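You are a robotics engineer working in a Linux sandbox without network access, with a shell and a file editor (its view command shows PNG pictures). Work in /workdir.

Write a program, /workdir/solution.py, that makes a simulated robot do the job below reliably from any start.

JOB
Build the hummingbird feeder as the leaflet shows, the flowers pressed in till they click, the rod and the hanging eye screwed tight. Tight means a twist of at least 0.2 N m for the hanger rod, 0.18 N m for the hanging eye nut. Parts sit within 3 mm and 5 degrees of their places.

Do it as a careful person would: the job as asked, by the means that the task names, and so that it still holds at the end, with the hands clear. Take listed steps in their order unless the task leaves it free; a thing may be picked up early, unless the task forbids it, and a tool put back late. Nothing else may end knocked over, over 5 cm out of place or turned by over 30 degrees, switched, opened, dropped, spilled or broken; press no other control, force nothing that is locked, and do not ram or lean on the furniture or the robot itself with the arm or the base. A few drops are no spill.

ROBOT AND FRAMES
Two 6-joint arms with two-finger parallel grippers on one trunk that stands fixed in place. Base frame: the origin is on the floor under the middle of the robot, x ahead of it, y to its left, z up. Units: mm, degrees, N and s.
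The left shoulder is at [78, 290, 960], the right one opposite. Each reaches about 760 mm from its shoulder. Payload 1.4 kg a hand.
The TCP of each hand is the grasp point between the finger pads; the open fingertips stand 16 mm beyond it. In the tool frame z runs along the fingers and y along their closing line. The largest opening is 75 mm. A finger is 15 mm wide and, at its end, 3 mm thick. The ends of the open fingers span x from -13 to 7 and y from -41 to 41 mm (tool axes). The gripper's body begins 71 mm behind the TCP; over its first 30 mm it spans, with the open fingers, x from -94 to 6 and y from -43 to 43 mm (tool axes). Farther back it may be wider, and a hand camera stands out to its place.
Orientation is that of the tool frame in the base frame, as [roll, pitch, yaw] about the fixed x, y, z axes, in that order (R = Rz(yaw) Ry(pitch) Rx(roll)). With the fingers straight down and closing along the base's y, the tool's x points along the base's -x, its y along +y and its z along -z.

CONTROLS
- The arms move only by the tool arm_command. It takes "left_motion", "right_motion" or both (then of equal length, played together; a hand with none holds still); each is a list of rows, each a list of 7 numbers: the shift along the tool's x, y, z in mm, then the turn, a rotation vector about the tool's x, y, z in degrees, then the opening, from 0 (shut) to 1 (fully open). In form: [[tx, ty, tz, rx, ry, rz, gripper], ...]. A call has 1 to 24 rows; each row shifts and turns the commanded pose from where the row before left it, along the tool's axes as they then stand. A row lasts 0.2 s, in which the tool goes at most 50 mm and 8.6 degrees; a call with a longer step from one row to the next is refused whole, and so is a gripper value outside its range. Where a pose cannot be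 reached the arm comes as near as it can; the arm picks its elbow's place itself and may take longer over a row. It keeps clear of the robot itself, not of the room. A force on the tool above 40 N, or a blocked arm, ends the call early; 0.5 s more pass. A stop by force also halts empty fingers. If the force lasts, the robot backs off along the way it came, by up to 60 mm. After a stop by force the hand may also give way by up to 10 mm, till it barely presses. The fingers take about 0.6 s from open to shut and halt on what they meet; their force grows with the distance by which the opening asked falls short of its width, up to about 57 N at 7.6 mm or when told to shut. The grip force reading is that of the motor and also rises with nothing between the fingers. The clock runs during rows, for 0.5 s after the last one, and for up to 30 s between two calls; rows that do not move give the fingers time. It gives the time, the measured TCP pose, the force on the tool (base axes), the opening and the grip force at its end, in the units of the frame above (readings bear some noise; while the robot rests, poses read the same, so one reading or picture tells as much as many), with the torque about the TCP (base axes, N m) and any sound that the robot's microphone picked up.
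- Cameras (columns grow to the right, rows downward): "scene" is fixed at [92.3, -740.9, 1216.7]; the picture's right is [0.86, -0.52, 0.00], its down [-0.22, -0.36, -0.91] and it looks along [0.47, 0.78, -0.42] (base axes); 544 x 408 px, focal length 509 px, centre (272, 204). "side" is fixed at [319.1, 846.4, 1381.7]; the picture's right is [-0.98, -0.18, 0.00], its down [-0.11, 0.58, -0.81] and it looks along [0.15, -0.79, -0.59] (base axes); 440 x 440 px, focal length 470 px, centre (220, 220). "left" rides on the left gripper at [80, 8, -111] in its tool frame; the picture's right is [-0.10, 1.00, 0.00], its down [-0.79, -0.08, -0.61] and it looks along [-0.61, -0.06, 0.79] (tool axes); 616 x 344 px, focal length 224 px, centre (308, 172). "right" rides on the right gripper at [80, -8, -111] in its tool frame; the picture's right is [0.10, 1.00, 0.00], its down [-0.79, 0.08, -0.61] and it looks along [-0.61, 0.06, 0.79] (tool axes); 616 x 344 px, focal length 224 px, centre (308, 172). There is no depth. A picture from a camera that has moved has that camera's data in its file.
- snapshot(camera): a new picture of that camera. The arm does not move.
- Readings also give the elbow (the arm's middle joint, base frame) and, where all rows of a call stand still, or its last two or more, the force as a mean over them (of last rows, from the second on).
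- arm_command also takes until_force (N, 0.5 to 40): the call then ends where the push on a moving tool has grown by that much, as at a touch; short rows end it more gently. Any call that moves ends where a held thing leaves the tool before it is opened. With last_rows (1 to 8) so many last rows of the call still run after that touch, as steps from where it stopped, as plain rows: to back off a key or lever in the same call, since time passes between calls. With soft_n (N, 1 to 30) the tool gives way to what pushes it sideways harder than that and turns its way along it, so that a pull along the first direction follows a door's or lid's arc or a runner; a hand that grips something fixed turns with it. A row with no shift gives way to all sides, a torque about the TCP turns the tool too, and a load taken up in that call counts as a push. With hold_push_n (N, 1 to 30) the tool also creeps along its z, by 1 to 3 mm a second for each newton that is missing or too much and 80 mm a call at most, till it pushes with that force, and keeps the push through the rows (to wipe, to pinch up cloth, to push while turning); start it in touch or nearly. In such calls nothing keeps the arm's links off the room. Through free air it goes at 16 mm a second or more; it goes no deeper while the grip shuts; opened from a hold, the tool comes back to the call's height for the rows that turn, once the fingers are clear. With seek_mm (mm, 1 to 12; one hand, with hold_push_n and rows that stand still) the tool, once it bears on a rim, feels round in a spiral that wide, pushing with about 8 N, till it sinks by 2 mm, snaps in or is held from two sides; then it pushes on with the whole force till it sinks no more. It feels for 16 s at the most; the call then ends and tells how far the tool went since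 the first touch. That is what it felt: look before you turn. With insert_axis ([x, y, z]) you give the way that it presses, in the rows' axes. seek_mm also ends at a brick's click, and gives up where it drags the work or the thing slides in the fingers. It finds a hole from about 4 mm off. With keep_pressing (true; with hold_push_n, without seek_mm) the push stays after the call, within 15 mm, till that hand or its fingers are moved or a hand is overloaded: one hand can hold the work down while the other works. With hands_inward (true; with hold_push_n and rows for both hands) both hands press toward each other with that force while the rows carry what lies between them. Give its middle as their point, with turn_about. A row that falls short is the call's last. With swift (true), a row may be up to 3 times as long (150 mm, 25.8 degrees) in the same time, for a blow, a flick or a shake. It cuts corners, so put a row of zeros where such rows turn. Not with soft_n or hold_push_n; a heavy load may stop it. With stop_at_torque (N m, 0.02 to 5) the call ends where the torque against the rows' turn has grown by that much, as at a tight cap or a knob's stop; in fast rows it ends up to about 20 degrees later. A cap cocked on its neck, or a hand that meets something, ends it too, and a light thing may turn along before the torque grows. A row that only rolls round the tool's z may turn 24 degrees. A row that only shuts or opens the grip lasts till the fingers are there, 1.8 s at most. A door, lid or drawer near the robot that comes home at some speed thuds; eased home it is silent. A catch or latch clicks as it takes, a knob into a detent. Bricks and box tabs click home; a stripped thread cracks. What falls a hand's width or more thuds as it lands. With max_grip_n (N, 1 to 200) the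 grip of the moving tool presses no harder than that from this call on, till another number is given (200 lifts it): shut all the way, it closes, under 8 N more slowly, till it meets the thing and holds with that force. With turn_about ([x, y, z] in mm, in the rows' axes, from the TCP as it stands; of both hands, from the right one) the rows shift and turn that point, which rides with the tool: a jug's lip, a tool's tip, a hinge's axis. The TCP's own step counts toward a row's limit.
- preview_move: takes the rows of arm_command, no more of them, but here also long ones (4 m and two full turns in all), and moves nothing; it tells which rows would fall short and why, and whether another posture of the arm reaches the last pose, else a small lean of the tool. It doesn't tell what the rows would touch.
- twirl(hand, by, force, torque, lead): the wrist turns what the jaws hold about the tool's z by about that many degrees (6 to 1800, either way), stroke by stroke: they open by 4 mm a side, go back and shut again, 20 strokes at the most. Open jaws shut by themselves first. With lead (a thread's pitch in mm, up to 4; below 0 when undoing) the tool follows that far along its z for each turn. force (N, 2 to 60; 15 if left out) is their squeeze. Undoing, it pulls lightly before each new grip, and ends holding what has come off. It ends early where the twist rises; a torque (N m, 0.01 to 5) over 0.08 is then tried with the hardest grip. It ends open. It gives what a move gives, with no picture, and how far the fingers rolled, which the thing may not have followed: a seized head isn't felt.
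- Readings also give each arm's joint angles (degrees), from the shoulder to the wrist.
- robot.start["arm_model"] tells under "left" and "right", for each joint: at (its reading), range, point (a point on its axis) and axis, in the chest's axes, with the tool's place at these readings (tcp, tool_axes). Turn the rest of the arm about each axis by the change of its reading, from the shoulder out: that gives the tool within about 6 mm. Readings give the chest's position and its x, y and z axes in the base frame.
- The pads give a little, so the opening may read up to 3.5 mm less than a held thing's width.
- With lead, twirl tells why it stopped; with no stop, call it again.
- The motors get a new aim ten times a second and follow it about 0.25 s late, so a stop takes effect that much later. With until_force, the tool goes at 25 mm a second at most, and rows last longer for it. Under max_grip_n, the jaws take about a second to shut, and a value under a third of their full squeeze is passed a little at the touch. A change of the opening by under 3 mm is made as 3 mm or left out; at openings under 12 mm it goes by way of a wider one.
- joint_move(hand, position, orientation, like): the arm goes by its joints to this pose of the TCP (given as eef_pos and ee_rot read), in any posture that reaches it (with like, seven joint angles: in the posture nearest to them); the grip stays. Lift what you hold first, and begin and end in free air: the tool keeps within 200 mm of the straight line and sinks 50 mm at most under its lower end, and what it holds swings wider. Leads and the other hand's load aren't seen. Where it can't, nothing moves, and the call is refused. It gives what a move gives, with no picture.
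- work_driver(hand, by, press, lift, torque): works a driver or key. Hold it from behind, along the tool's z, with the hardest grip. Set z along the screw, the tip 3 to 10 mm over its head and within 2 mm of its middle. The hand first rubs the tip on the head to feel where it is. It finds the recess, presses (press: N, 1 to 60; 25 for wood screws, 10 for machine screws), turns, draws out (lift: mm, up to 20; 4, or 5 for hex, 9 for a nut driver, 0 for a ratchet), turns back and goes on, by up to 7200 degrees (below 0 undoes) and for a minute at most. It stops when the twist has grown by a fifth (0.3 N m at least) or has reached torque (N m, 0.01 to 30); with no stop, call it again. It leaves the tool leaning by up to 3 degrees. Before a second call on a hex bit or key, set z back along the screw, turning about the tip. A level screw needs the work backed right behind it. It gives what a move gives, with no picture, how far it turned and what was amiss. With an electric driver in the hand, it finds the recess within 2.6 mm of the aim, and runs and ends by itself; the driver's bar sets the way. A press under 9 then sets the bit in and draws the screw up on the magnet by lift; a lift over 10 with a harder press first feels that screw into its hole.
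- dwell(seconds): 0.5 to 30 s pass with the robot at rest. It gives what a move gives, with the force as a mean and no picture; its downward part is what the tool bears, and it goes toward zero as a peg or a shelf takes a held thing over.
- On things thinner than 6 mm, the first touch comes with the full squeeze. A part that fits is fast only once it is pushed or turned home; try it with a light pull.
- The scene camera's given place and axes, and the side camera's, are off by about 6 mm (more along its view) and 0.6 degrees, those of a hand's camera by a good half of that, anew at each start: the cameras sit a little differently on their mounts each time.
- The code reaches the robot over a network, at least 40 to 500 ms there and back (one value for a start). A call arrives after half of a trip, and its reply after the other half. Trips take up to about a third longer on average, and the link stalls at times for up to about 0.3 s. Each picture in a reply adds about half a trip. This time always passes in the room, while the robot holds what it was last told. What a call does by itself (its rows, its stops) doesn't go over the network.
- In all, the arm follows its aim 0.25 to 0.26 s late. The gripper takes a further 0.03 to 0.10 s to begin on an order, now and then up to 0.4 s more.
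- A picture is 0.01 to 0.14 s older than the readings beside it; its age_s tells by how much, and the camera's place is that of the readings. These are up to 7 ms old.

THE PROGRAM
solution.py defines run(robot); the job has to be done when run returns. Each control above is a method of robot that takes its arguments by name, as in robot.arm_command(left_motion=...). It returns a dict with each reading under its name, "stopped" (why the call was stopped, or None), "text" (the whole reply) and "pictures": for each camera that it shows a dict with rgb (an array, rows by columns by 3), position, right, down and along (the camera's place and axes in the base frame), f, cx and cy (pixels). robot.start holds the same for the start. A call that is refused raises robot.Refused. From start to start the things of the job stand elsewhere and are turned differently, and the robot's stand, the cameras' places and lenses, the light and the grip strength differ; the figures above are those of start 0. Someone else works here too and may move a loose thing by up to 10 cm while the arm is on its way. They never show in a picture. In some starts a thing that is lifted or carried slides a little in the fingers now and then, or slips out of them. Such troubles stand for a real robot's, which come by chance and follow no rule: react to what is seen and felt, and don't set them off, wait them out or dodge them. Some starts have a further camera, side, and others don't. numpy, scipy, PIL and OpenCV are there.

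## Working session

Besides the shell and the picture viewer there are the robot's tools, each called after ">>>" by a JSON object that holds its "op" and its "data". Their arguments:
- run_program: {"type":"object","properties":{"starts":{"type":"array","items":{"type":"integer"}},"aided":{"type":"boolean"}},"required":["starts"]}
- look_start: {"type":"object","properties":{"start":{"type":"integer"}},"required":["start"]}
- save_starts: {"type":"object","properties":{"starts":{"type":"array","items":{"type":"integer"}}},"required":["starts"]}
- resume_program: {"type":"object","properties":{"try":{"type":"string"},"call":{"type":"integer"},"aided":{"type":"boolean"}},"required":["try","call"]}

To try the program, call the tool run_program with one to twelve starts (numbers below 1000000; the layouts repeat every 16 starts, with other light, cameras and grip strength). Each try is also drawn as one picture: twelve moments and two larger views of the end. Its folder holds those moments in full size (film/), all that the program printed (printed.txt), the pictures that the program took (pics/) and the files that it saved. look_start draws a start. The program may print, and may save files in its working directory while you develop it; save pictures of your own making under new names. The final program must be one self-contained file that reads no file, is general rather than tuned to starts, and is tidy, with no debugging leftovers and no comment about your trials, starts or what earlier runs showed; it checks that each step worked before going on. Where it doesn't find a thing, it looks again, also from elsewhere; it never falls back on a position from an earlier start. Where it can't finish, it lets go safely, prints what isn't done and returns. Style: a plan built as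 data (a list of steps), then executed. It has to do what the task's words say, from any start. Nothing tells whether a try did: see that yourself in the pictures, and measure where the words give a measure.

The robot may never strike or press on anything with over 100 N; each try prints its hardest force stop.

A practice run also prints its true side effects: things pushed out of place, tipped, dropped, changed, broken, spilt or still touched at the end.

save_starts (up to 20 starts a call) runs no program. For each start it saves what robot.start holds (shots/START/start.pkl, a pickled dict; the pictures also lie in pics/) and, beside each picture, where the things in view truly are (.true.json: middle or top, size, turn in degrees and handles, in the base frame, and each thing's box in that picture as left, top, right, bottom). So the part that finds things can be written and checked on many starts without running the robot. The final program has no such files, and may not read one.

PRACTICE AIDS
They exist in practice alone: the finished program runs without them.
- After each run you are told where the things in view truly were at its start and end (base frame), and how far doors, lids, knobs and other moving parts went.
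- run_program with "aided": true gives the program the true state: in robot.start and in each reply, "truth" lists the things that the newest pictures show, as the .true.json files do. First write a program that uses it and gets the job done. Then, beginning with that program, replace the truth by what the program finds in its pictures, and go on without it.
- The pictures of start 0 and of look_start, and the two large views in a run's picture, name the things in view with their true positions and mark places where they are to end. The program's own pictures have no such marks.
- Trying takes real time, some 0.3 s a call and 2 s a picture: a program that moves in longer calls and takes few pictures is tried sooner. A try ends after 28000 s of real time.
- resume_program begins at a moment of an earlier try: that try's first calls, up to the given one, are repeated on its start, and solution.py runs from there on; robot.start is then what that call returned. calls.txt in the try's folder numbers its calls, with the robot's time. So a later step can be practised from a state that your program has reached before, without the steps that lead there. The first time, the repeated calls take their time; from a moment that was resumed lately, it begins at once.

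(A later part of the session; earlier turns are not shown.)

```bash
cd /workdir/dev; cat src/d_world.py src/e_arm.py
```

```text
# ---------------------------------------------------------------- what is where

Fit = namedtuple('Fit', 'state rows misses quality count')


class Body:
    """A camera or a part: an uncertain pose in the frame of its parent (None: the room)."""

    def __init__(self, world, parent, base, doubt, kind=None):
        self.world, self.parent, self.base, self.kind = world, parent, base, kind
        self.at = world.unknowns(doubt)
        self.known = self.sure = self.fitted = self.level = False

    @property
    def shape(self):
        return SHAPES[self.kind]

    @property
    def local(self):
        return moved(self.base, self.world.state[self.at])

    @property
    def pose(self):
        return self.parent.pose @ self.local if self.parent else self.local

    @property
    def place(self):
        return self.pose[:3, 3]

    @property
    def carried(self):
        return isinstance(self.parent, Arm) or self.parent is not None and self.parent.carried

    @property
    def cloud(self):
        """Points on the part and on what is mounted on it, in its own frame."""
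        return np.concatenate([self.shape.cloud] + [put(part.local, part.cloud) for part in self.world.things() if part.parent is self])

    def jacobian(self):
        above = self.parent.pose if self.parent else np.eye(4)
        J = lever(self.place - above[:3, 3]) @ self.parent.jacobian() if self.parent else np.zeros((6, len(self.world.state)))
        J[:, self.at] += np.kron(np.eye(2), above[:3, :3])
        return J

    def leeway(self):
        """How far it may move by itself for each unknown: slide on the table, slip in the fingers or settle on its seat."""
        if self.fitted:
            return self.parent.leeway()
        give = np.zeros(len(self.world.state))
        give[self.at] = (1, 0.15, 1, 0.6, 1.5, 0.6) if self.carried else 1 if self.parent else (1, 1, 0.15, 0.1, 0.1, 1)
        return give

    def put_at(self, local, doubt=None):
        self.base, self.world.state[self.at] = local, 0
        if doubt is not None:
            self.world.forget(self.at, doubt)

    def loosen(self, doubt):
        self.world.spread[self.at, self.at] += np.square(doubt)

    def hand_to(self, parent):
        """From now on it moves with another parent."""
        pose, J = self.pose, self.jacobian()
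        self.parent = parent
        self.put_at(inv(parent.pose) @ pose if parent else pose)
        now = self.jacobian()
        own, now[:, self.at] = now[:, self.at].copy(), 0
        F = np.eye(len(self.world.state))
        F[self.at] = own.T @ (J - now)
        self.world.spread = F @ self.world.spread @ F.T


class World:
    """A Kalman filter over the errors of the arms, the mounts of the cameras and the poses of the parts."""

    def __init__(self):
        self.state, self.spread, self.arms, self.parts = np.zeros(0), np.zeros((0, 0)), [], {}
        self.table, self.leads = self.unknowns([12.0], [735.0]), []

    def unknowns(self, doubt, guess=0.0):
        at = len(self.state) + np.arange(len(doubt))
        self.state, self.spread = np.r_[self.state, guess + np.zeros(len(at))], np.pad(self.spread, (0, len(at)))
        self.spread[at, at] = np.square(doubt)
        return at

    @property
    def board(self):
        return self.state[self.table[0]] + BOARD

    def things(self):
        return [part for part in self.parts.values() if part.known]

    def forget(self, at, doubt, guess=0.0):
        self.state[at] = guess
        self.spread[at] = self.spread[:, at] = 0
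        self.spread[at, at] = np.square(doubt)

    def gain(self, rows, spread):
        return np.linalg.solve(rows @ spread @ rows.T + np.eye(len(rows)), rows @ spread).T

    def learn(self, rows, misses):
        """Takes in that rows times the change of the state should be misses, give or take 1."""
        K = self.gain(rows, self.spread)
        self.state = self.state + K @ misses
        self.spread = self.spread - K @ rows @ self.spread
        self.spread = (self.spread + self.spread.T) / 2

    def surprise(self, rows, misses, spread=None):
        spread = self.spread if spread is None else spread
        return misses @ np.linalg.solve(rows @ spread @ rows.T + np.eye(len(rows)), misses)

    def seen_from(self, camera, body):
        """The body's pose in the camera's axes, and how that changes with the state."""
        eye, pose, arm = camera.pose, body.pose, camera.parent
        G = np.kron(np.eye(2), eye[:3, :3].T) @ (body.jacobian() - lever(pose[:3, 3] - eye[:3, 3]) @ camera.jacobian())
        sight = unit(inv(camera.local)[:3, 3]) * (body is arm.held)
        G[:3, arm.misjudged] = sight
        return frame(sight * self.state[arm.misjudged]) @ inv(eye) @ pose, G

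    def past_parts(self, eye, points, skip):
        """Which of the points no part but skip hides from the eye."""
        clear, sight = np.ones(len(points), bool), unit(points - eye)
        for part in self.things():
            pose = part.pose
            if part is not skip and norm(np.cross(put(pose, part.shape.middle) - eye, sight)).min() < part.shape.size:
                back = inv(pose)
                clear &= ~hidden(part.shape.solid, put(back, eye), put(back, points))
        return clear

    def in_sight(self, eye, points, skip):
        """Which of the points no gripper and no other part hides from the eye."""
        clear = self.past_parts(eye, points, skip)
        for arm in self.arms if not isinstance(skip, Arm) else ():
            for pose, block in arm.blocks():
                back = inv(pose)
                clear &= ~block.hides(put(back, eye), put(back, points), 1.2)
        return clear

    def outline(self, picture, body, step):
        """The body's contours that the picture should show, a point every step pixels."""
        eye, pose = picture.camera.pose, body.pose
        local = put(inv(pose), eye[:3, 3])
        contours = finger_contours(body.width) if isinstance(body, Arm) else body.shape.contours
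        P, T, O, looks = whole_outline(contours, local, step / picture.f)
        keep = picture.within(put(inv(eye) @ pose, P))
        if keep.any():
            keep &= self.in_sight(eye[:3, 3], put(pose, P + 0.5 * O), body)
            if not isinstance(body, Arm):
                keep &= ~hidden(body.shape.solid, local, P + 0.8 * O + 1.5 * unit(local - P))
        return Outline(P[keep], T[keep], O[keep], looks[keep]), keep.mean()

    def search(self, picture, body, spread):
        """Moves the state to where the outline lies best on edges, over the range that the spread allows."""
        C, G = self.seen_from(picture.camera, body)
        outline, _ = self.outline(picture, body, 4)
        if len(outline.points) < 6:
            return 0
        middle = outline.points.mean(0)
        p = put(C, middle)
        J = picture.f / p[2] * np.c_[np.eye(2), -p[:2] / p[2]]
        carry = (lever(p - C[:3, 3]) @ G)[:3]
        S = J @ carry @ spread @ carry.T @ J.T
        reach = np.clip(2.5 * np.sqrt(np.diag(S)), 1, 70)
        stride = max(1.0, np.sqrt(reach.prod()) / 14)
        grid = np.stack(np.meshgrid(*(np.arange(-(r // stride), r // stride + 1) * stride for r in reach)), -1).reshape(-1, 2)
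        K = spread @ carry.T @ J.T @ np.linalg.inv(S + 1e-6 * np.eye(2))
        thinned = Outline(*(x[::len(outline.points) // 70 + 1] for x in outline))
        score = picture.scores(C, thinned, grid @ (carry @ K).T, max(1.4, 0.7 * stride))
        self.state = self.state + K @ grid[(score * (1 - 0.1 * norm(grid / reach) ** 2)).argmax()]
        return reach.max()

    def refine(self, picture, body, start, spread, reaches):
        """Draws the outline onto the edges near it; start and spread tell what was believed before."""
        for i, reach in enumerate(reaches):
            if i == 0 or reach != reaches[i - 1]:
                outline, _ = self.outline(picture, body, 3.5 if reach > 2 else 2.5)
            if len(outline.points) < 8:
                return None
            C, G = self.seen_from(picture.camera, body)
            P, pixel, normal = picture.normals(C, outline)
            offset, match, lit = picture.edges(pixel, normal, outline.looks, reach)
            pull = picture.f / P[:, 2:] * np.c_[normal, -(normal * P[:, :2]).sum(1) / P[:, 2]]
            J = np.c_[pull, np.radians(np.cross(P - C[:3, 3], pull)), np.ones(len(P))]
            middle, scale = P.mean(0), max(0.003, 0.25 / norm(pixel - pixel.mean(0)).mean())
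            floor = np.diag(np.repeat([0.1 + 0.15 * middle[2] / picture.f, 0.4], 3)) ** 2
            floor[:3, :3] += np.outer(middle, middle) * scale ** 2
            floor = lever(C[:3, 3] - middle) @ floor @ lever(C[:3, 3] - middle).T
            sure, left = min(1, 30 / (match.sum() + 1e-6)) / (0.15 * reach) ** 2, offset
            for _ in range(3):
                weight = match * sure / (1 + (left / (0.3 * reach)) ** 2)
                H, g = J.T @ (weight[:, None] * J), J.T @ (weight * offset)
                H[6, 6] += 1 / 0.25 ** 2
                values, vectors = np.linalg.eigh(H[:6, :6] - np.outer(H[:6, 6], H[6, :6]) / H[6, 6])
                values = np.sqrt(np.maximum(values, 1e-9))
                A = (vectors * values).T
                soften = np.linalg.inv(np.linalg.cholesky(np.eye(6) + A @ floor @ A.T))
                rows = soften @ A @ G
                misses = soften @ (vectors.T @ (g[:6] - H[:6, 6] * g[6] / H[6, 6]) / values) + rows @ (self.state - start)
                state = start + self.gain(rows, spread) @ misses
                left = offset - J[:, :6] @ G @ (state - self.state)
            self.state = state
        good = match * (np.abs(left) < np.where(outline.looks == 'brass', np.clip(0.9 * picture.f / P[:, 2], 1, 1.8), 1))
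        return Fit(state, rows, misses, good.sum() / max(np.maximum(lit, good).sum(), 0.6 * len(good)), good.sum())

    def turn_to_fit(self, picture, part):
        """The turn about its axis at which a part's outline fits best."""
        C = inv(picture.camera.pose) @ part.pose
        turns = np.arange(-0.5, 0.5, 3 / part.shape.symmetry / (1 if part.shape.radius > 50 else 0.3)) * part.shape.symmetry
        outlines = (whole_outline(part.shape.contours, inv(C @ spin(turn))[:3, 3], 3 / picture.f) for turn in turns)
        return turns[np.argmax([picture.scores(C @ spin(turn), outline, np.zeros((1, 3)), 1.3)[0]
                                for turn, outline in zip(turns, outlines)])]

    def best_of(self, body, trials, least, enough):
        """Keeps what the best of the trials makes of the body, if its quality is over least. Returns that quality, or 0."""
        best = start = least, body.base, self.state, self.spread
        for trial in trials:
            body.base, self.state, self.spread = start[1], start[2].copy(), start[3].copy()
            best = max(best, (trial(), body.base, self.state, self.spread), key=lambda outcome: outcome[0])
            if best[0] > enough:
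                break
        body.base, self.state, self.spread = best[1:]
        return 0.0 if best is start else best[0]

    def track(self, picture, body, slack=2.0, least=0.35):
        """Measures a body near where it is believed to be. Returns the quality, or 0.

        The body counts as having moved, by about slack, only if that explains the picture far better.
        """
        if self.outline(picture, body, 8)[1] < (0.08 if body.fitted else 0.2):
            return 0.0
        start, loose = self.state.copy(), self.spread + np.diag(np.square(slack * body.leeway()))
        vague = self.search(picture, body, loose) > 20
        fit = self.refine(picture, body, start, loose, (9, 9, 4, 4, 2, 2)[0 if vague else 2:])
        self.state = start
        if fit is None or fit.quality < least or fit.count < 6:
            return 0.0
        surprise, if_moved = self.surprise(fit.rows, fit.misses), self.surprise(fit.rows, fit.misses, loose)
        if if_moved < min(surprise - 20, 40):
            self.spread, surprise = loose, if_moved
        if surprise > 60:
            return 0.0
        trust = 12 / max(surprise, 12)
        self.learn(trust * fit.rows, trust * fit.misses)
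        return fit.quality


# ---------------------------------------------------------------- arms

JOINTS = [0, 1, 3, 4, 5, 6]
ELBOW_RANGE = (28.5, 157.0)


def read_pose(reading, side):
    return frame(reading[side + '_eef_pos'], Rotation.from_euler('xyz', reading[side + '_ee_rot'], degrees=True).as_matrix())


class Chain:
    """An arm as its motors know it. Takes one set of joint angles or many."""

    def __init__(self, start, side):
        model, chest = start['arm_model'][side], np.array(start['chest position'], float)
        self.zero, self.limits = np.array(model['at'])[JOINTS], np.array(model['range'], float)[JOINTS].T
        self.limits[:, 2] = ELBOW_RANGE
        self.points, self.axes = np.array(model['point'])[JOINTS] + chest, unit(np.array(model['axis'])[JOINTS])
        self.tool = frame(model['tcp'] + chest, nearest_rotation(model['tool_axes']))
        self.twists = np.zeros((6, 4, 4))
        self.twists[:, :3, :3] = np.cross(np.eye(3), self.axes[:, None])
        self.twists[:, :3, 3] = np.cross(self.points, self.axes)

    def links(self, q):
        """The tool's pose, and a point and the axis of each joint."""
        a = np.radians(q - self.zero)[..., None, None]
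        E = np.eye(4) + np.sin(a) * self.twists + (1 - np.cos(a)) * (self.twists @ self.twists)
        for i in range(1, 6):
            E[..., i, :, :] = E[..., i - 1, :, :] @ E[..., i, :, :]
        R = E[..., :3, :3]
        return E[..., 5, :, :] @ self.tool, (R @ self.points[..., None])[..., 0] + E[..., :3, 3], (R @ self.axes[..., None])[..., 0]

    def jacobian(self, q):
        T, points, axes = self.links(q)
        return T, np.concatenate([np.radians(np.cross(axes, T[..., None, :3, 3] - points)), axes], -1).swapaxes(-1, -2)

    def loads(self, q):
        """How hard the gripper's weight pulls on each joint."""
        T, points, axes = self.links(q)
        return (np.cross(put(T, (-40, 0, -80))[..., None, :] - points, -UP) * axes).sum(-1) / 160

    def solve(self, T, q):
        """Joint angles near q for the pose, and by how much they miss it."""
        q = np.broadcast_to(np.maximum(q, self.limits[0] - 12), T.shape[:-2] + (6,))
        for _ in range(14):
            F, J = self.jacobian(q)
            miss = gap(F, T)
            if np.abs(miss).max() < 2e-3:
                break
            Jt = J.swapaxes(-1, -2)
            step = np.linalg.solve(Jt @ J + 1e-3 * np.eye(6), Jt @ miss[..., None])[..., 0]
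            q = q + step * np.minimum(1, 35 / (np.abs(step).max(-1, keepdims=True) + 1e-9))
            q = np.clip(q, self.limits[0] - 12, self.limits[1] + 12)
        return q, np.abs(miss).max(-1)


class Arm:
    """An arm as it truly stands: its joints are offset, have play and bend under the gripper's weight.

    Its camera always has the same view of a held part, so it misjudges that part's distance by the same amount each time.
    """
    PLAY = np.array([0.12, 0.06, 0.06, 0.08, 0.1, 0.15])
    fitted = False

    def __init__(self, world, start, side):
        self.world, self.side, self.chain = world, side, Chain(start, side)
        self.offset = world.unknowns([1.0, 1.0, 1.0, 1.8, 1.8, 4.0])
        self.play = world.unknowns(self.PLAY)
        self.bend = world.unknowns([0, 0.12, 0.12, 0.3, 0.4, 0], np.array([0, 0.05, 0.08, 0.7, 0.5, 0]))
        self.shoulder = Body(world, None, frame(self.chain.points[0]), [2, 2, 2, 0.6, 0.6, 0])
        picture = start['pictures'][side]
        eye = frame(picture['position'], nearest_rotation([picture['right'], picture['down'], picture['along']]))
        self.camera = Body(world, self, inv(read_pose(start, side)) @ eye, [3, 3, 3, 0.35, 0.35, 0.35])
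        self.q, self.held, self.misjudged = self.chain.zero, None, world.unknowns([0.0])[0]
        self.read(start)
        world.arms.append(self)

    def read(self, reading):
        """Takes in a reading; the tool's pose in it is finer than its joint angles."""
        q = np.array(reading[self.side + '_joint angles'])[JOINTS]
        T, J = self.chain.jacobian(q)
        weight = np.array([0.3, 0.3, 0.3, 1, 1, 1])
        J = weight[:, None] * J
        q = q + np.linalg.solve(J.T @ J + np.eye(6), J.T @ (weight * gap(T, read_pose(reading, self.side))))
        travel, world = np.abs(q - self.q), self.world
        kept = np.ones(len(world.state))
        kept[self.play] = np.exp(-np.maximum(travel - 0.04, 0) / 1.0)
        world.state, world.spread = world.state * kept, world.spread * np.outer(kept, kept)
        world.spread[self.play, self.play] += self.PLAY ** 2 * (1 - kept[self.play] ** 2)
        world.spread[self.offset, self.offset] += 4e-5 * travel
        self.q, self.load, self.width, self.memo = q, self.chain.loads(q), reading[self.side + '_grip_width'], None

    def leeway(self):
        return np.zeros(len(self.world.state))

    def errors(self, load):
        state = self.world.state
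        return state[self.offset] + state[self.play] + state[self.bend] * load

    @property
    def mount(self):
        return self.shoulder.local @ inv(self.shoulder.base)

    def pose_at(self, q):
        return self.mount @ self.chain.links(q + self.errors(self.chain.loads(q)))[0]

    def kinematics(self):
        key = self.world.state[self.offset[0]:self.shoulder.at[-1] + 1].tobytes()
        if self.memo is None or self.memo[0] != key:
            T, J = self.chain.jacobian(self.q + self.errors(self.load))
            self.memo = key, self.mount @ T, J
        return self.memo[1:]

    @property
    def pose(self):
        return self.kinematics()[0]

    def jacobian(self):
        T, by_joint = self.kinematics()
        J = lever(T[:3, 3] - self.shoulder.place) @ self.shoulder.jacobian()
        J[:, self.offset] = J[:, self.play] = by_joint
        J[:, self.bend] = by_joint * self.load
        return J

    def solve(self, T, near=None):
        """Joint readings that put the tool truly at T, and how far they stay from the joints' ends."""
        q, miss = self.chain.solve(inv(self.mount) @ T, self.q if near is None else near)
        q = q - self.errors(self.chain.loads(q - self.errors(0)))
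        room = np.minimum(q - self.chain.limits[0], self.chain.limits[1] - q).min(-1)
        return q, np.where(miss < 0.1, room, -99.0)

    def blocks(self, pose=None, width=None):
        pose, width = self.pose if pose is None else pose, self.width if width is None else width
        jaws = [pose @ frame((0, side * width / 2, 0), np.diag([1.0, side, 1.0])) for side in (1, -1)]
        return [(jaw, block) for jaw in jaws for block in FINGER] + [(pose, block) for block in PALM]
```

```bash
cd /workdir/dev; cat src/f_finding.py src/g_hand.py
```

```text
# ---------------------------------------------------------------- finding the parts

FLOWERS = ['flower 1', 'flower 2', 'flower 3', 'flower 4']
PARTS = ['basin', 'ring', 'cover', 'roof', 'cup', *FLOWERS, 'rod', 'nut']
TABLE = np.array([(230, -620), (790, 760)])

# How a part may rest: its tilt, the height of its origin, how far the tilt may be off, the height on its axis
# of the patch that shows, and by how much better a rare stance has to fit.
Stance = namedtuple('Stance', 'tilt lift give seen rare', defaults=[0.0])
STANCES = {'basin': [Stance(0, 0, 3, 34)], 'ring': [Stance(0, 0, 4, 8)], 'cover': [Stance(0, 0, 4, 14)],
           'roof': [Stance(0, 0, 4, 21)], 'cup': [Stance(0, 0, 6, 14), Stance(20, 4, 6, 14)],
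           'flower': [Stance(0, 0, 3, 21), Stance(61, 3, 5, 21), Stance(180, 23.3, 3, 21)],
           'rod': [Stance(0, 0, 2, 30), Stance(0, 0, 2, 8), Stance(92, 14.5, 3, 40), Stance(92, 14.5, 3, 8)],
           'nut': [Stance(90, 12, 8, 10), Stance(0, 0, 3, 12), Stance(112, 13, 6, 10, 0.08)]}

# The least and the largest area of a part's patch, how far off it can be made out, and how well it has to fit.
Patch = namedtuple('Patch', 'low high farthest least', defaults=[0.6])
PATCHES = {'basin': Patch(2500, 22000, 650), 'ring': Patch(900, 6000, 650), 'cover': Patch(3500, 22000, 650),
           'roof': Patch(3500, 26000, 650), 'cup': Patch(600, 4500, 560), 'flower': Patch(250, 1500, 520),
           'rod': Patch(350, 3000, 560), 'nut': Patch(100, 1200, 520, 0.48)}


def height_rows(world, part):
    rows = part.jacobian()[2:3].copy()
    rows[0, world.table] -= 1
    return rows


def afloat(world, part):
    """Whether a loose part, as it is believed to lie, would rest on neither the board nor the table."""
    return not -BOARD - 6 < put(part.pose, part.shape.cloud)[:, 2].min() - world.board < 7


def settle(world, part):
    """Uses that a loose part stands level on the board or on the table, once the pictures leave no doubt."""
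    if part.level or part.parent:
        return
    pose, J = part.pose, part.jacobian()
    stance = min(STANCES[part.kind], key=lambda stance: abs(stance.tilt - angle(pose[:3, 2], UP)))
    lying = stance.tilt % 180 > 0
    if not lying:
        rows, misses = J[3:5] / 0.15, np.degrees(np.cross(pose[:3, 2], UP))[:2] * np.sign(pose[2, 2]) / 0.15
        if world.surprise(rows, misses) > 12:
            return
        world.learn(rows, misses)
    rows = height_rows(world, part)
    above, doubt = part.place[2] - stance.lift - world.board, np.sqrt(rows @ world.spread @ rows.T).item()
    for level in (0, -BOARD):
        if abs(above - level) < 2.5 * doubt + 0.7 and (doubt < 1.6 or level == 0 and part.shape.radius > 50):
            give = 1.0 if lying else 0.25
            world.learn(rows / give, np.array([level - above]) / give)
            part.level = True
            return


def patch_point(world, picture, pixel, height):
    eye = picture.camera.pose
    ray = eye[:3, :3] @ picture.ray(pixel)
    return eye[:3, 3] + ray * (world.board + height - eye[2, 3]) / min(ray[2], -1e-3)


def resting_pose(world, picture, pixel, stance, turn):
    R = rot(turn * UP) @ rot((stance.tilt, 0, 0))
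    return frame(patch_point(world, picture, pixel, stance.lift + R[2, 2] * stance.seen) - R[:, 2] * stance.seen, R)


def try_stance(world, picture, part, pixel, stance, turn):
    """Fits the part to a patch, supposing that it rests in that stance. Returns how well that went."""
    lying = stance.tilt % 180 > 0
    turning = 12 if lying else 4 if part.shape.symmetry else 0
    part.put_at(resting_pose(world, picture, pixel, stance, turn), [40, 40, 40, stance.give, stance.give, turning])
    world.learn(height_rows(world, part) / 4, np.array([-0.5]))
    start, near = world.state.copy(), np.zeros(len(world.state))
    near[part.at[:2]] = (0.25 * part.shape.size + 1) ** 2
    world.search(picture, part, np.diag(near))
    if part.shape.radius > 50:
        start = world.state.copy()
        world.refine(picture, part, start, world.spread, (9, 9, 5))
    if part.shape.symmetry and not lying:
        part.base = part.base @ spin(world.turn_to_fit(picture, part))
    fit = world.refine(picture, part, start, world.spread, (4, 4, 2, 2))
    shown = world.outline(picture, part, 4)[1]
    if fit is None or shown < 0.45:
        return 0.0
    world.state = start
    doubt = stance.rare + 0.012 * world.surprise(fit.rows, fit.misses)
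    if stance.tilt:
        doubt += 0.12 * ramp(norm(part.place - picture.camera.place), 200, 400) + 0.4 * (1 - shown) * (part.kind == 'nut')
    world.learn(fit.rows, fit.misses)
    return fit.quality - doubt


def likely_turns(world, picture, part, pixel, stance):
    """The two most likely headings of a part that lies on its side."""
    turns, scores = np.arange(0, 360, 15.0), []
    shifts = np.stack(np.meshgrid(*[np.arange(-9, 9.1, 1.5)] * 2, 0), -1).reshape(-1, 3) @ picture.camera.pose[:3, :3]
    for turn in turns:
        C = inv(picture.camera.pose) @ resting_pose(world, picture, pixel, stance, turn)
        scores.append(picture.scores(C, whole_outline(part.shape.contours, inv(C)[:3, 3], 3 / picture.f), shifts, 1.3).max())
    first = np.argmax(scores)
    return turns[first], turns[np.argmax(np.where(np.abs((turns - turns[first] + 180) % 360 - 180) > 40, scores, 0))]


def stances(world, picture, part, pixel):
    """A trial for each way in which the part may rest at that pixel."""
    for stance in STANCES[part.kind]:
        for turn in likely_turns(world, picture, part, pixel, stance) if stance.tilt % 180 else (0,):
            yield partial(try_stance, world, picture, part, pixel, stance, turn)


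def explained(world, picture, pixel, colour):
    """Whether a patch belongs to a part that is already accounted for."""
    eye = picture.camera.pose
    ray = eye[:3, :3] @ picture.ray(pixel)
    for part in world.things():
        alike = colour in (part.shape.colour, 'brass') and (part.kind, colour) != ('ring', 'brass')
        if part.sure and alike or (part.kind, colour) == ('rod', 'yellow'):
            if norm(np.cross(put(part.pose, part.shape.cloud) - eye[:3, 3], ray)).min() < 7 or (
                    part.kind == 'ring' and norm(np.cross(part.place - eye[:3, 3], ray)) < 30):
                return True
    return False


def spots(picture, part):
    """Pixels at which the part may be, each with the least and the largest distance that suits what shows there."""
    low, high, farthest, _ = PATCHES[part.kind]
    if part.kind == 'nut':
        return [(pixel, near, far) for radius, near, far in ((8, 0, 320), (5, 320, farthest)) for pixel in picture.glints(radius)]
    scales = ((pixel, picture.f / np.sqrt(area * picture.ray(pixel)[2] ** 3)) for pixel, area in picture.blobs(part.shape.colour))
    return [(pixel, scale * np.sqrt(low), min(scale * np.sqrt(high), farthest)) for pixel, scale in scales]


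def patches(world, picture, part):
    """The patches in the picture whose colour, size and place suit the part."""
    eye = picture.camera.place
    for pixel, near, far in spots(picture, part):
        point = patch_point(world, picture, pixel, 15)
        if (near < norm(point - eye) < far and (point[:2] > TABLE[0]).all() and (point[:2] < TABLE[1]).all()
                and not explained(world, picture, pixel, part.shape.colour)
                and (part.kind != 'nut' or world.in_sight(eye, point + 12 * around([0, 120, 240]), part).all())):
            yield pixel, point


def find(world, picture):
    """Looks all over the picture for the loose parts whose place is not sure. Poor fits are kept as leads."""
    def missing(kind):
        return [part for part in world.parts.values() if part.kind == kind and not part.sure and part.parent is None]

    for kinds in (['basin'], ['ring'], ['cover', 'roof'], ['cup'], ['rod'], ['flower'], ['nut']):
        options = []
        for part in [part for kind in kinds for part in missing(kind)[:1]]:
            before = part.base, world.state, world.spread
            for pixel, point in patches(world, picture, part):
                score = world.best_of(part, stances(world, picture, part, pixel), 0, 0.78)
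                part.base, world.state, world.spread = before
                options.append((score - 0.1 * part.known * ramp(norm((point - part.place)[:2]), 0, 100), score, part.kind, pixel, point))
        for _, score, kind, pixel, point in sorted(options, key=lambda option: -option[0]):
            if missing(kind) and not explained(world, picture, pixel, SHAPES[kind].colour):
                part = min(missing(kind), key=lambda part: norm(part.place - point) if part.known else 60)
                least = PATCHES[kind].least
                if score > least and world.best_of(part, stances(world, picture, part, pixel), least - 0.1, 0.78):
                    part.known, part.sure, part.level = True, True, False
                    settle(world, part)
                else:
                    world.leads.append((score, kind, point))


# ---------------------------------------------------------------- moving

FRICTION = np.array([(0.28, 0.15, 0.34, 0.72, 0.66, 0.7), (0, 0.52, 0.29, 0.05, 0, 0)])
SAG = np.array([0.0, -0.085, -0.15, -0.25, 0.0, 0.0])
DELAY = np.array([0.0, 0.05, 0.06, 0.08, 0.1, 0.08])
STIFFNESS = np.radians([80, 80, 80, 10, 10, 10])
LIFT = np.array([0.0, -1.0, 0.0, 1.0, 0.0, 0.0])
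TUCKED = np.array([0.0, 80.0])
OPEN = 75.0


class Trouble(Exception):
    """A step did not work."""


def pointing(azimuth, pitch):
    """Tool axes with the fingers leaning by pitch from straight down toward the azimuth."""
    return rot(np.multiply.outer(azimuth, UP)) @ rot(np.multiply.outer(pitch, (0, -1, 0))) @ np.diag([-1.0, 1.0, -1.0])


def eased(count):
    return (1 - np.cos(np.pi * np.arange(1, count + 1) / count))[:, None] / 2


class Hand(Arm):
    """Drives an arm. Each joint trails its command by its friction, so the command leads it by as much."""

    def __init__(self, robot, world, side):
        super().__init__(world, robot.start, side)
        self.robot, self.reading, self.rows, self.sounds = robot, robot.start, [], ''
        self.command, self.grip, self.held_width, self.taken_at = self.q.copy(), 1.0, 0.0, None
        self.trail = np.zeros(6)

    @property
    def friction(self):
        return self.drag(self.q)[0]

    @property
    def twist(self):
        """The torque with which the tool turns something clockwise, seen from above."""
        return self.reading[self.side + '_ft_torque'][2]

    @property
    def slack(self):
        """The command at which the joints, as they stand, push on nothing."""
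        return self.q + self.drag(self.q)[1]

    def drag(self, q):
        """By how many degrees friction and sag keep the joints from their command."""
        load = self.chain.loads(q)
        return FRICTION[0] + FRICTION[1] * np.abs(load) + self.trail, SAG * load

    def queue(self, commands):
        """Adds rows to the next call; a step too long for one row is split."""
        for command in commands:
            for count in range(1, 40):
                poses = self.chain.links(np.linspace(self.command, command, count + 1))[0]
                steps = inv(poses[:-1]) @ poses[1:]
                rows = np.c_[steps[:, :3, 3], turn_of(steps[:, :3, :3]), np.full(count, self.grip)]
                if norm(rows[:, :3]).max() < 120 and norm(rows[:, 3:6]).max() < 25:
                    break
            self.rows, self.command = self.rows + list(rows), np.array(command)

    def send(self, commands, **options):
        """Plays the rows. Returns whether they ran to their end."""
        self.queue(commands)
        rows, self.rows = np.array(self.rows), []
        if (norm(rows[:, :3]) > 49).any() or (norm(rows[:, 3:6]) > 8.5).any():
            options['swift'] = True
        for first in range(0, len(rows), 24):
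            self.reading = self.robot.arm_command(**{self.side + '_motion': rows[first:first + 24].tolist()}, **options)
            self.sounds += str(self.reading.get('heard') or '')
            for arm in self.world.arms:
                arm.read(self.reading)
            if self.reading['stopped']:
                self.command = self.q.copy()
                break
        if self.held and self.width < max(self.held_width - 6, 0.3 * self.held_width):
            part = self.lose()
            raise Trouble('the %s slipped out' % part.kind)
        return not self.reading['stopped']

    def lose(self):
        part, self.held = self.held, None
        part.hand_to(None)
        part.put_at(raised(part.pose, self.world.board - put(part.pose, part.shape.cloud)[:, 2].min()), [20, 20, 5, 10, 10, 0])
        part.sure = False
        return part

    def follow(self, path, rest=2, free=True, push=0.0):
        """Takes the joints along the path, a row for each of its points, pushing down with the tool if asked."""
        start, at, lead, way, commands = self.q, self.q, self.command - self.slack, np.zeros(6), []
        lead = np.clip(lead, -self.friction, self.friction)
        speeds = np.gradient(np.vstack([start, path, path[-1]]), axis=0)[1:-1] / 0.2
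        speeds[-1] = 0
        for q, speed, friction, sag in zip(path, speeds, *self.drag(path)):
            moves = np.abs(q - at) > 0.12
            way = np.where(moves, np.sign(q - at), way)
            lead = np.where(moves, way * friction, lead)
            at = np.where(moves | (np.sign(q - at) == way), q, at)
            commands.append(at + lead + sag + DELAY * speed + (self.lead_for(q, push) if push else 0))
        done = self.send(commands + commands[-1:] * rest)
        if done and free:
            self.catch_up(way * (np.abs(self.q - start) > 0.4) * (way == np.sign(self.q - start)))
        return done

    def catch_up(self, way):
        """The rows only shift the robot's command, which so drifts off. After a free move, the joints show where it lies."""
        lead = self.command - self.slack
        misses = lead - np.where(way, way * self.friction, np.clip(lead, -self.friction, self.friction))
        usual = np.clip(misses, -0.6, 0.6)
        self.trail = np.clip(self.trail + 0.06 * way * usual, -0.25, 0.4)
        self.command = self.command - 0.25 * usual - np.where(np.abs(misses) > 1.6, 1, 0.5) * (misses - usual)

    def line(self, goal, speed=110, **options):
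        """Moves the tool straight to a true pose."""
        step = gap(self.pose, goal)
        length = max(norm(step[:3]), 2.5 * norm(step[3:]))
        path, room = self.solve(moved(self.pose, eased(int(6 * length / speed + 0.4 * np.sqrt(length)) + 2) * step))
        if room.min() < -4 or np.abs(np.diff(np.vstack([self.q, path]), axis=0)).max() > 25:
            raise Trouble('the %s arm does not reach' % self.side)
        return self.follow(path, **options)

    def rise(self, height, **options):
        """Raises the tool straight up or, where the joints do not allow that, by the shoulder alone."""
        if self.solve(raised(self.pose, np.linspace(0, height, 4)))[1].min() > -3:
            return self.line(raised(self.pose, height), **options)
        return self.dip(self.pose[:3, 3], -height)

    def clearance(self, poses, points, width):
        """For each tool pose, the gripper's distance from the nearest of the points (80 at most), and its lowest height."""
        low = np.min([put(pose, block.corners)[..., 2].min(-1) for pose, block in self.blocks(poses, width)], 0)
        points = points[points[:, 2] > low.min() - 40]
        points = points[norm(points[:, None] - put(poses[::3], (-20, 0, -90))).min(1) < 260]
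        near = np.full(len(poses), 80.0)
        for pose, block in self.blocks(poses, width) if len(points) else ():
            near = np.minimum(near, block.distance(pose, points))
        return near, low

    def cloud(self, q=None):
        """Points on this arm and on what it holds, for the other arm to keep away from."""
        q = self.q if q is None else q
        joints, tool = self.chain.links(q)[1], self.pose_at(q)
        corners = [put(pose, (block.corners[:, None] + block.corners).reshape(-1, 3)[::3] / 2) for pose, block in self.blocks(tool)]
        forearm = line(joints[2], joints[3], 40)[0][:, None] + 45 * np.r_[np.eye(3), -np.eye(3)]
        load = [put(tool @ self.held.local, self.held.cloud)] if self.held else []
        return np.concatenate(corners + load + [forearm.reshape(-1, 3)])

    def obstacles(self, skip=(), arms=True):
        clouds = [put(part.pose, part.shape.cloud) for part in self.world.things()
                  if part not in skip and part.parent not in skip and not part.carried]
        return np.concatenate(clouds + [arm.cloud() for arm in self.world.arms if arms and arm is not self] + [np.zeros((1, 3))])

    def room_along(self, path, points):
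        """The distance of the gripper and of what it holds from the points and the board, along a path."""
        poses = self.pose_at(path)
        near, low = self.clearance(poses, points, self.width if self.held else max(self.width, self.grip * OPEN))
        if self.held:
            load = put(poses @ self.held.local, self.held.cloud[::4])
            middle, bottom, top = load.mean(1), load[..., 2].min(1), load[..., 2].max(1)
            radius = norm((load - middle[:, None])[..., :2]).max(1)
            aside = norm(points[None, :, :2] - middle[:, None, :2]) - radius[:, None]
            apart = np.maximum(bottom[:, None] - points[:, 2], points[:, 2] - top[:, None])
            near, low = np.minimum(near, np.maximum(aside, apart).min(1)), np.minimum(low, bottom)
        return np.minimum(near, low - self.world.board - BOARD)

    def route(self, q, start=None):
        """The way by the joints to q that rises least while it keeps clear, and how much room it has to spare."""
        start = self.q if start is None else start
        points, u, best = self.obstacles(), np.linspace(0, 1, 25)[:, None], (-np.inf, None)
        ends = self.room_along(np.array([start, q]), points)
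        for height, wait in ((0, 0), (4, 0.03), (8, 0.07), (13, 0.11), (19, 0.13), (13, 0.25), (26, 0.13), (26, 0.27)):
            across = ramp(u, wait, 1 - wait)
            hump = np.sin(np.pi / 2 * np.minimum(ramp(u, 0, 0.35), ramp(u, 1, 0.65)))
            path = start + (q - start) * (3 * across ** 2 - 2 * across ** 3 if height else u) + height * hump * LIFT
            path = np.clip(path, np.minimum(self.chain.limits[0] + 3, np.minimum(start, q)),
                           np.maximum(self.chain.limits[1] - 3, np.maximum(start, q)))
            tool = self.pose_at(path)[:, :3, 3]
            wanted = np.minimum(25, np.minimum(ends[0] - 2 + 0.25 * norm(tool - tool[0]), ends[1] - 2 + 0.25 * norm(tool - tool[-1])))
            best = max(best, ((self.room_along(path, points) - wanted).min(), path), key=lambda way: way[0])
            if best[0] > 0:
                break
        return best

    def detour(self, q):
        """The best way to q by a place higher up, or nearer to the trunk, than its two ends."""
        ways = []
        for end in (q, self.q):
            for via in (end + 14 * LIFT, end + 28 * LIFT, np.r_[end[0], TUCKED, end[3:]]):
                via = np.clip(via, self.chain.limits[0] + 3, self.chain.limits[1] - 3)
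                if self.room_along(via[None], self.obstacles())[0] > 15:
                    legs = self.route(via), self.route(q, via)
                    ways.append((min(spare for spare, _ in legs), np.vstack([path for _, path in legs])))
                    if ways[-1][0] > 0:
                        return ways[-1]
        return max(ways, key=lambda way: way[0], default=(-np.inf, None))

    def travel(self, path, speed):
        length = np.r_[0, np.cumsum(np.abs(np.diff(path, axis=0) * (1.2, 1.2, 1, 0.8, 0.7, 0.55)).max(1) + 1e-9)]
        stations = eased(int(6 * length[-1] / speed + 0.5 * np.sqrt(length[-1])) + 2)[:, 0] * length[-1]
        if not self.follow(np.array([np.interp(stations, length, joint) for joint in path.T]).T):
            raise Trouble('the %s arm was stopped on its way' % self.side)

    def reach(self, poses):
        """Joint angles for tool poses, wherever the arm now stands, and their room."""
        wrist = put(poses, (-44, 0, -166)) - self.chain.points[0]
        q = np.zeros(poses.shape[:-2] + (6,)) + (0, 35, 90, 35, 90, 0)
        q[..., 0] = -heading(wrist)
        q[..., 5] = np.clip((heading(poses[..., :3, 1]) - heading(wrist) + 90) % 360 - 180, -125, 125)
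        return self.solve(poses, q)

    def outside(self, pose, least=45):
        """A pose clear of all things, which the arm reaches, and from which the open fingers slide straight to this one."""
        slant, far, lean = np.reshape(np.meshgrid([0, 25, -25, 50, -50, 75, -75, 100, -100], [least, 70, 100], [0, 12, 24]), (3, -1))
        outward = unit(np.cross(pose[:3, 3] - self.chain.points[0], UP))
        steps = np.c_[far[:, None] * around(slant)[:, [1, 0]] @ (pose[:3, [0, 2]] * (1, -1)).T, np.outer(lean, outward)]
        effort, points, best = 0.05 * far + 0.1 * lean + 0.03 * np.abs(slant), self.obstacles(), (-np.inf, pose)
        reached = self.reach(moved(pose, steps))[1] > 2
        for i in np.argsort(effort):
            if reached[i] and 14 - effort[i] > best[0]:
                poses = moved(pose, np.outer(np.linspace(0, 1, 9), steps[i]))
                near, low = self.clearance(poses, points, self.grip * OPEN)
                if near.min() > min(near[0], 4) - 1.5 and low.min() > min(low[0] - 1, self.world.board + 25) and self.reach(poses[1:])[1].min() > -2:
                    shut = min(self.clearance(poses[-1:], points, width)[0][0] for width in (0, 25, 50))
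                    best = max(best, (min(shut, 14) - effort[i], poses[-1]), key=lambda way: way[0])
        return best[1]

    def withdraw(self):
        if self.clearance(self.pose[None], self.obstacles(arms=False), 0)[0][0] < 14 or self.pose[2, 3] < self.world.board + 50:
            self.line(self.outside(self.pose))

    def set_fingers(self, width, force=None):
        self.grip = float(np.clip(width / OPEN, 0, 1))
        return self.send([self.command], **({'max_grip_n': force} if force else {}))

    def sway(self, point):
        """How a point of the tool moves for each degree of each joint."""
        return (lever(point - self.pose[:3, 3]) @ self.kinematics()[1])[:3]

    def above(self, point, height):
        """The shift that raises a point of the tool along the arc on which the shoulder alone moves it."""
        along = self.sway(point)[:, 1]
        return height * along / along[2]

    def miss(self, point, target):
        """How far the target lies beside that arc."""
        along = unit(self.sway(point)[:, 1])
        return target - point - along * (along @ (target - point))

    def trim(self, point, target):
        """Brings the point onto that arc with the wrist, whose roll makes the finest steps. The shoulder keeps the height."""
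        whole, step = self.sway(point), np.zeros(6)
        sway = np.array([self.miss(point, point + column) for column in whole.T]).T
        for joints in ([3, 5], [3, 4]):
            step[:] = 0
            step[joints] = np.clip(np.linalg.lstsq(sway[:, joints], self.miss(point, target), rcond=None)[0], -3, 3)
            if abs(step[5]) < 2.2:
                break
        step[1] = -(whole @ step)[2] / whole[2, 1]
        way = np.sign(step) * (np.abs(step) * norm(whole.T) > (0, 2.0, 0, 0.35, 0.35, 0.15))
        ready = np.where(way != 0, self.slack + way * np.maximum(self.friction, way * (self.command - self.slack)), self.command)
        before = self.q
        self.send([ready + share * np.abs(way) * step for share in (0, 0.6, 1, 1, 1)])
        self.trace('trim', np.round(step * np.abs(way), 2).tolist(), np.round(self.q - before, 2).tolist(), quiet=True)

    def dip(self, point, depth):
        """Lowers a point of the tool by the shoulder alone."""
        step = np.eye(6)[1] * -depth / self.sway(point)[2, 1]
        return self.follow(self.q + np.outer((0.13 / abs(step[1]), 0.45, 0.85, 1), step), free=False)

    def lead_for(self, q, force, point=None):
        """How far the command has to lead the joints to push straight down (N) at a point, by default the TCP."""
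        J = self.chain.jacobian(q)[1]
        return -force * (J if point is None else lever(point - self.pose[:3, 3]) @ J)[2] / np.radians(1000) / STIFFNESS

    def most_push(self):
        """The hardest push before the command leads the tool so far that the arm counts as blocked."""
        lag = self.kinematics()[1] @ self.lead_for(self.q, 1.0)
        return min(105 / norm(lag[:3]), 18 / norm(lag[3:]))

    def press(self, point, force):
        """Pushes a point of the tool straight down for a moment; such a short push may be a little harder."""
        lead = self.lead_for(self.q, min(force, 1.3 * self.most_push()), point)
        self.send([*self.slack + np.outer((0.3, 0.6, 0.85, 1, 1, 1, 0.6, 0.3), lead), self.command, self.command])

    def picture(self):
        return Picture(self.camera, self.robot.snapshot(camera=self.side)['pictures'][self.side])
```

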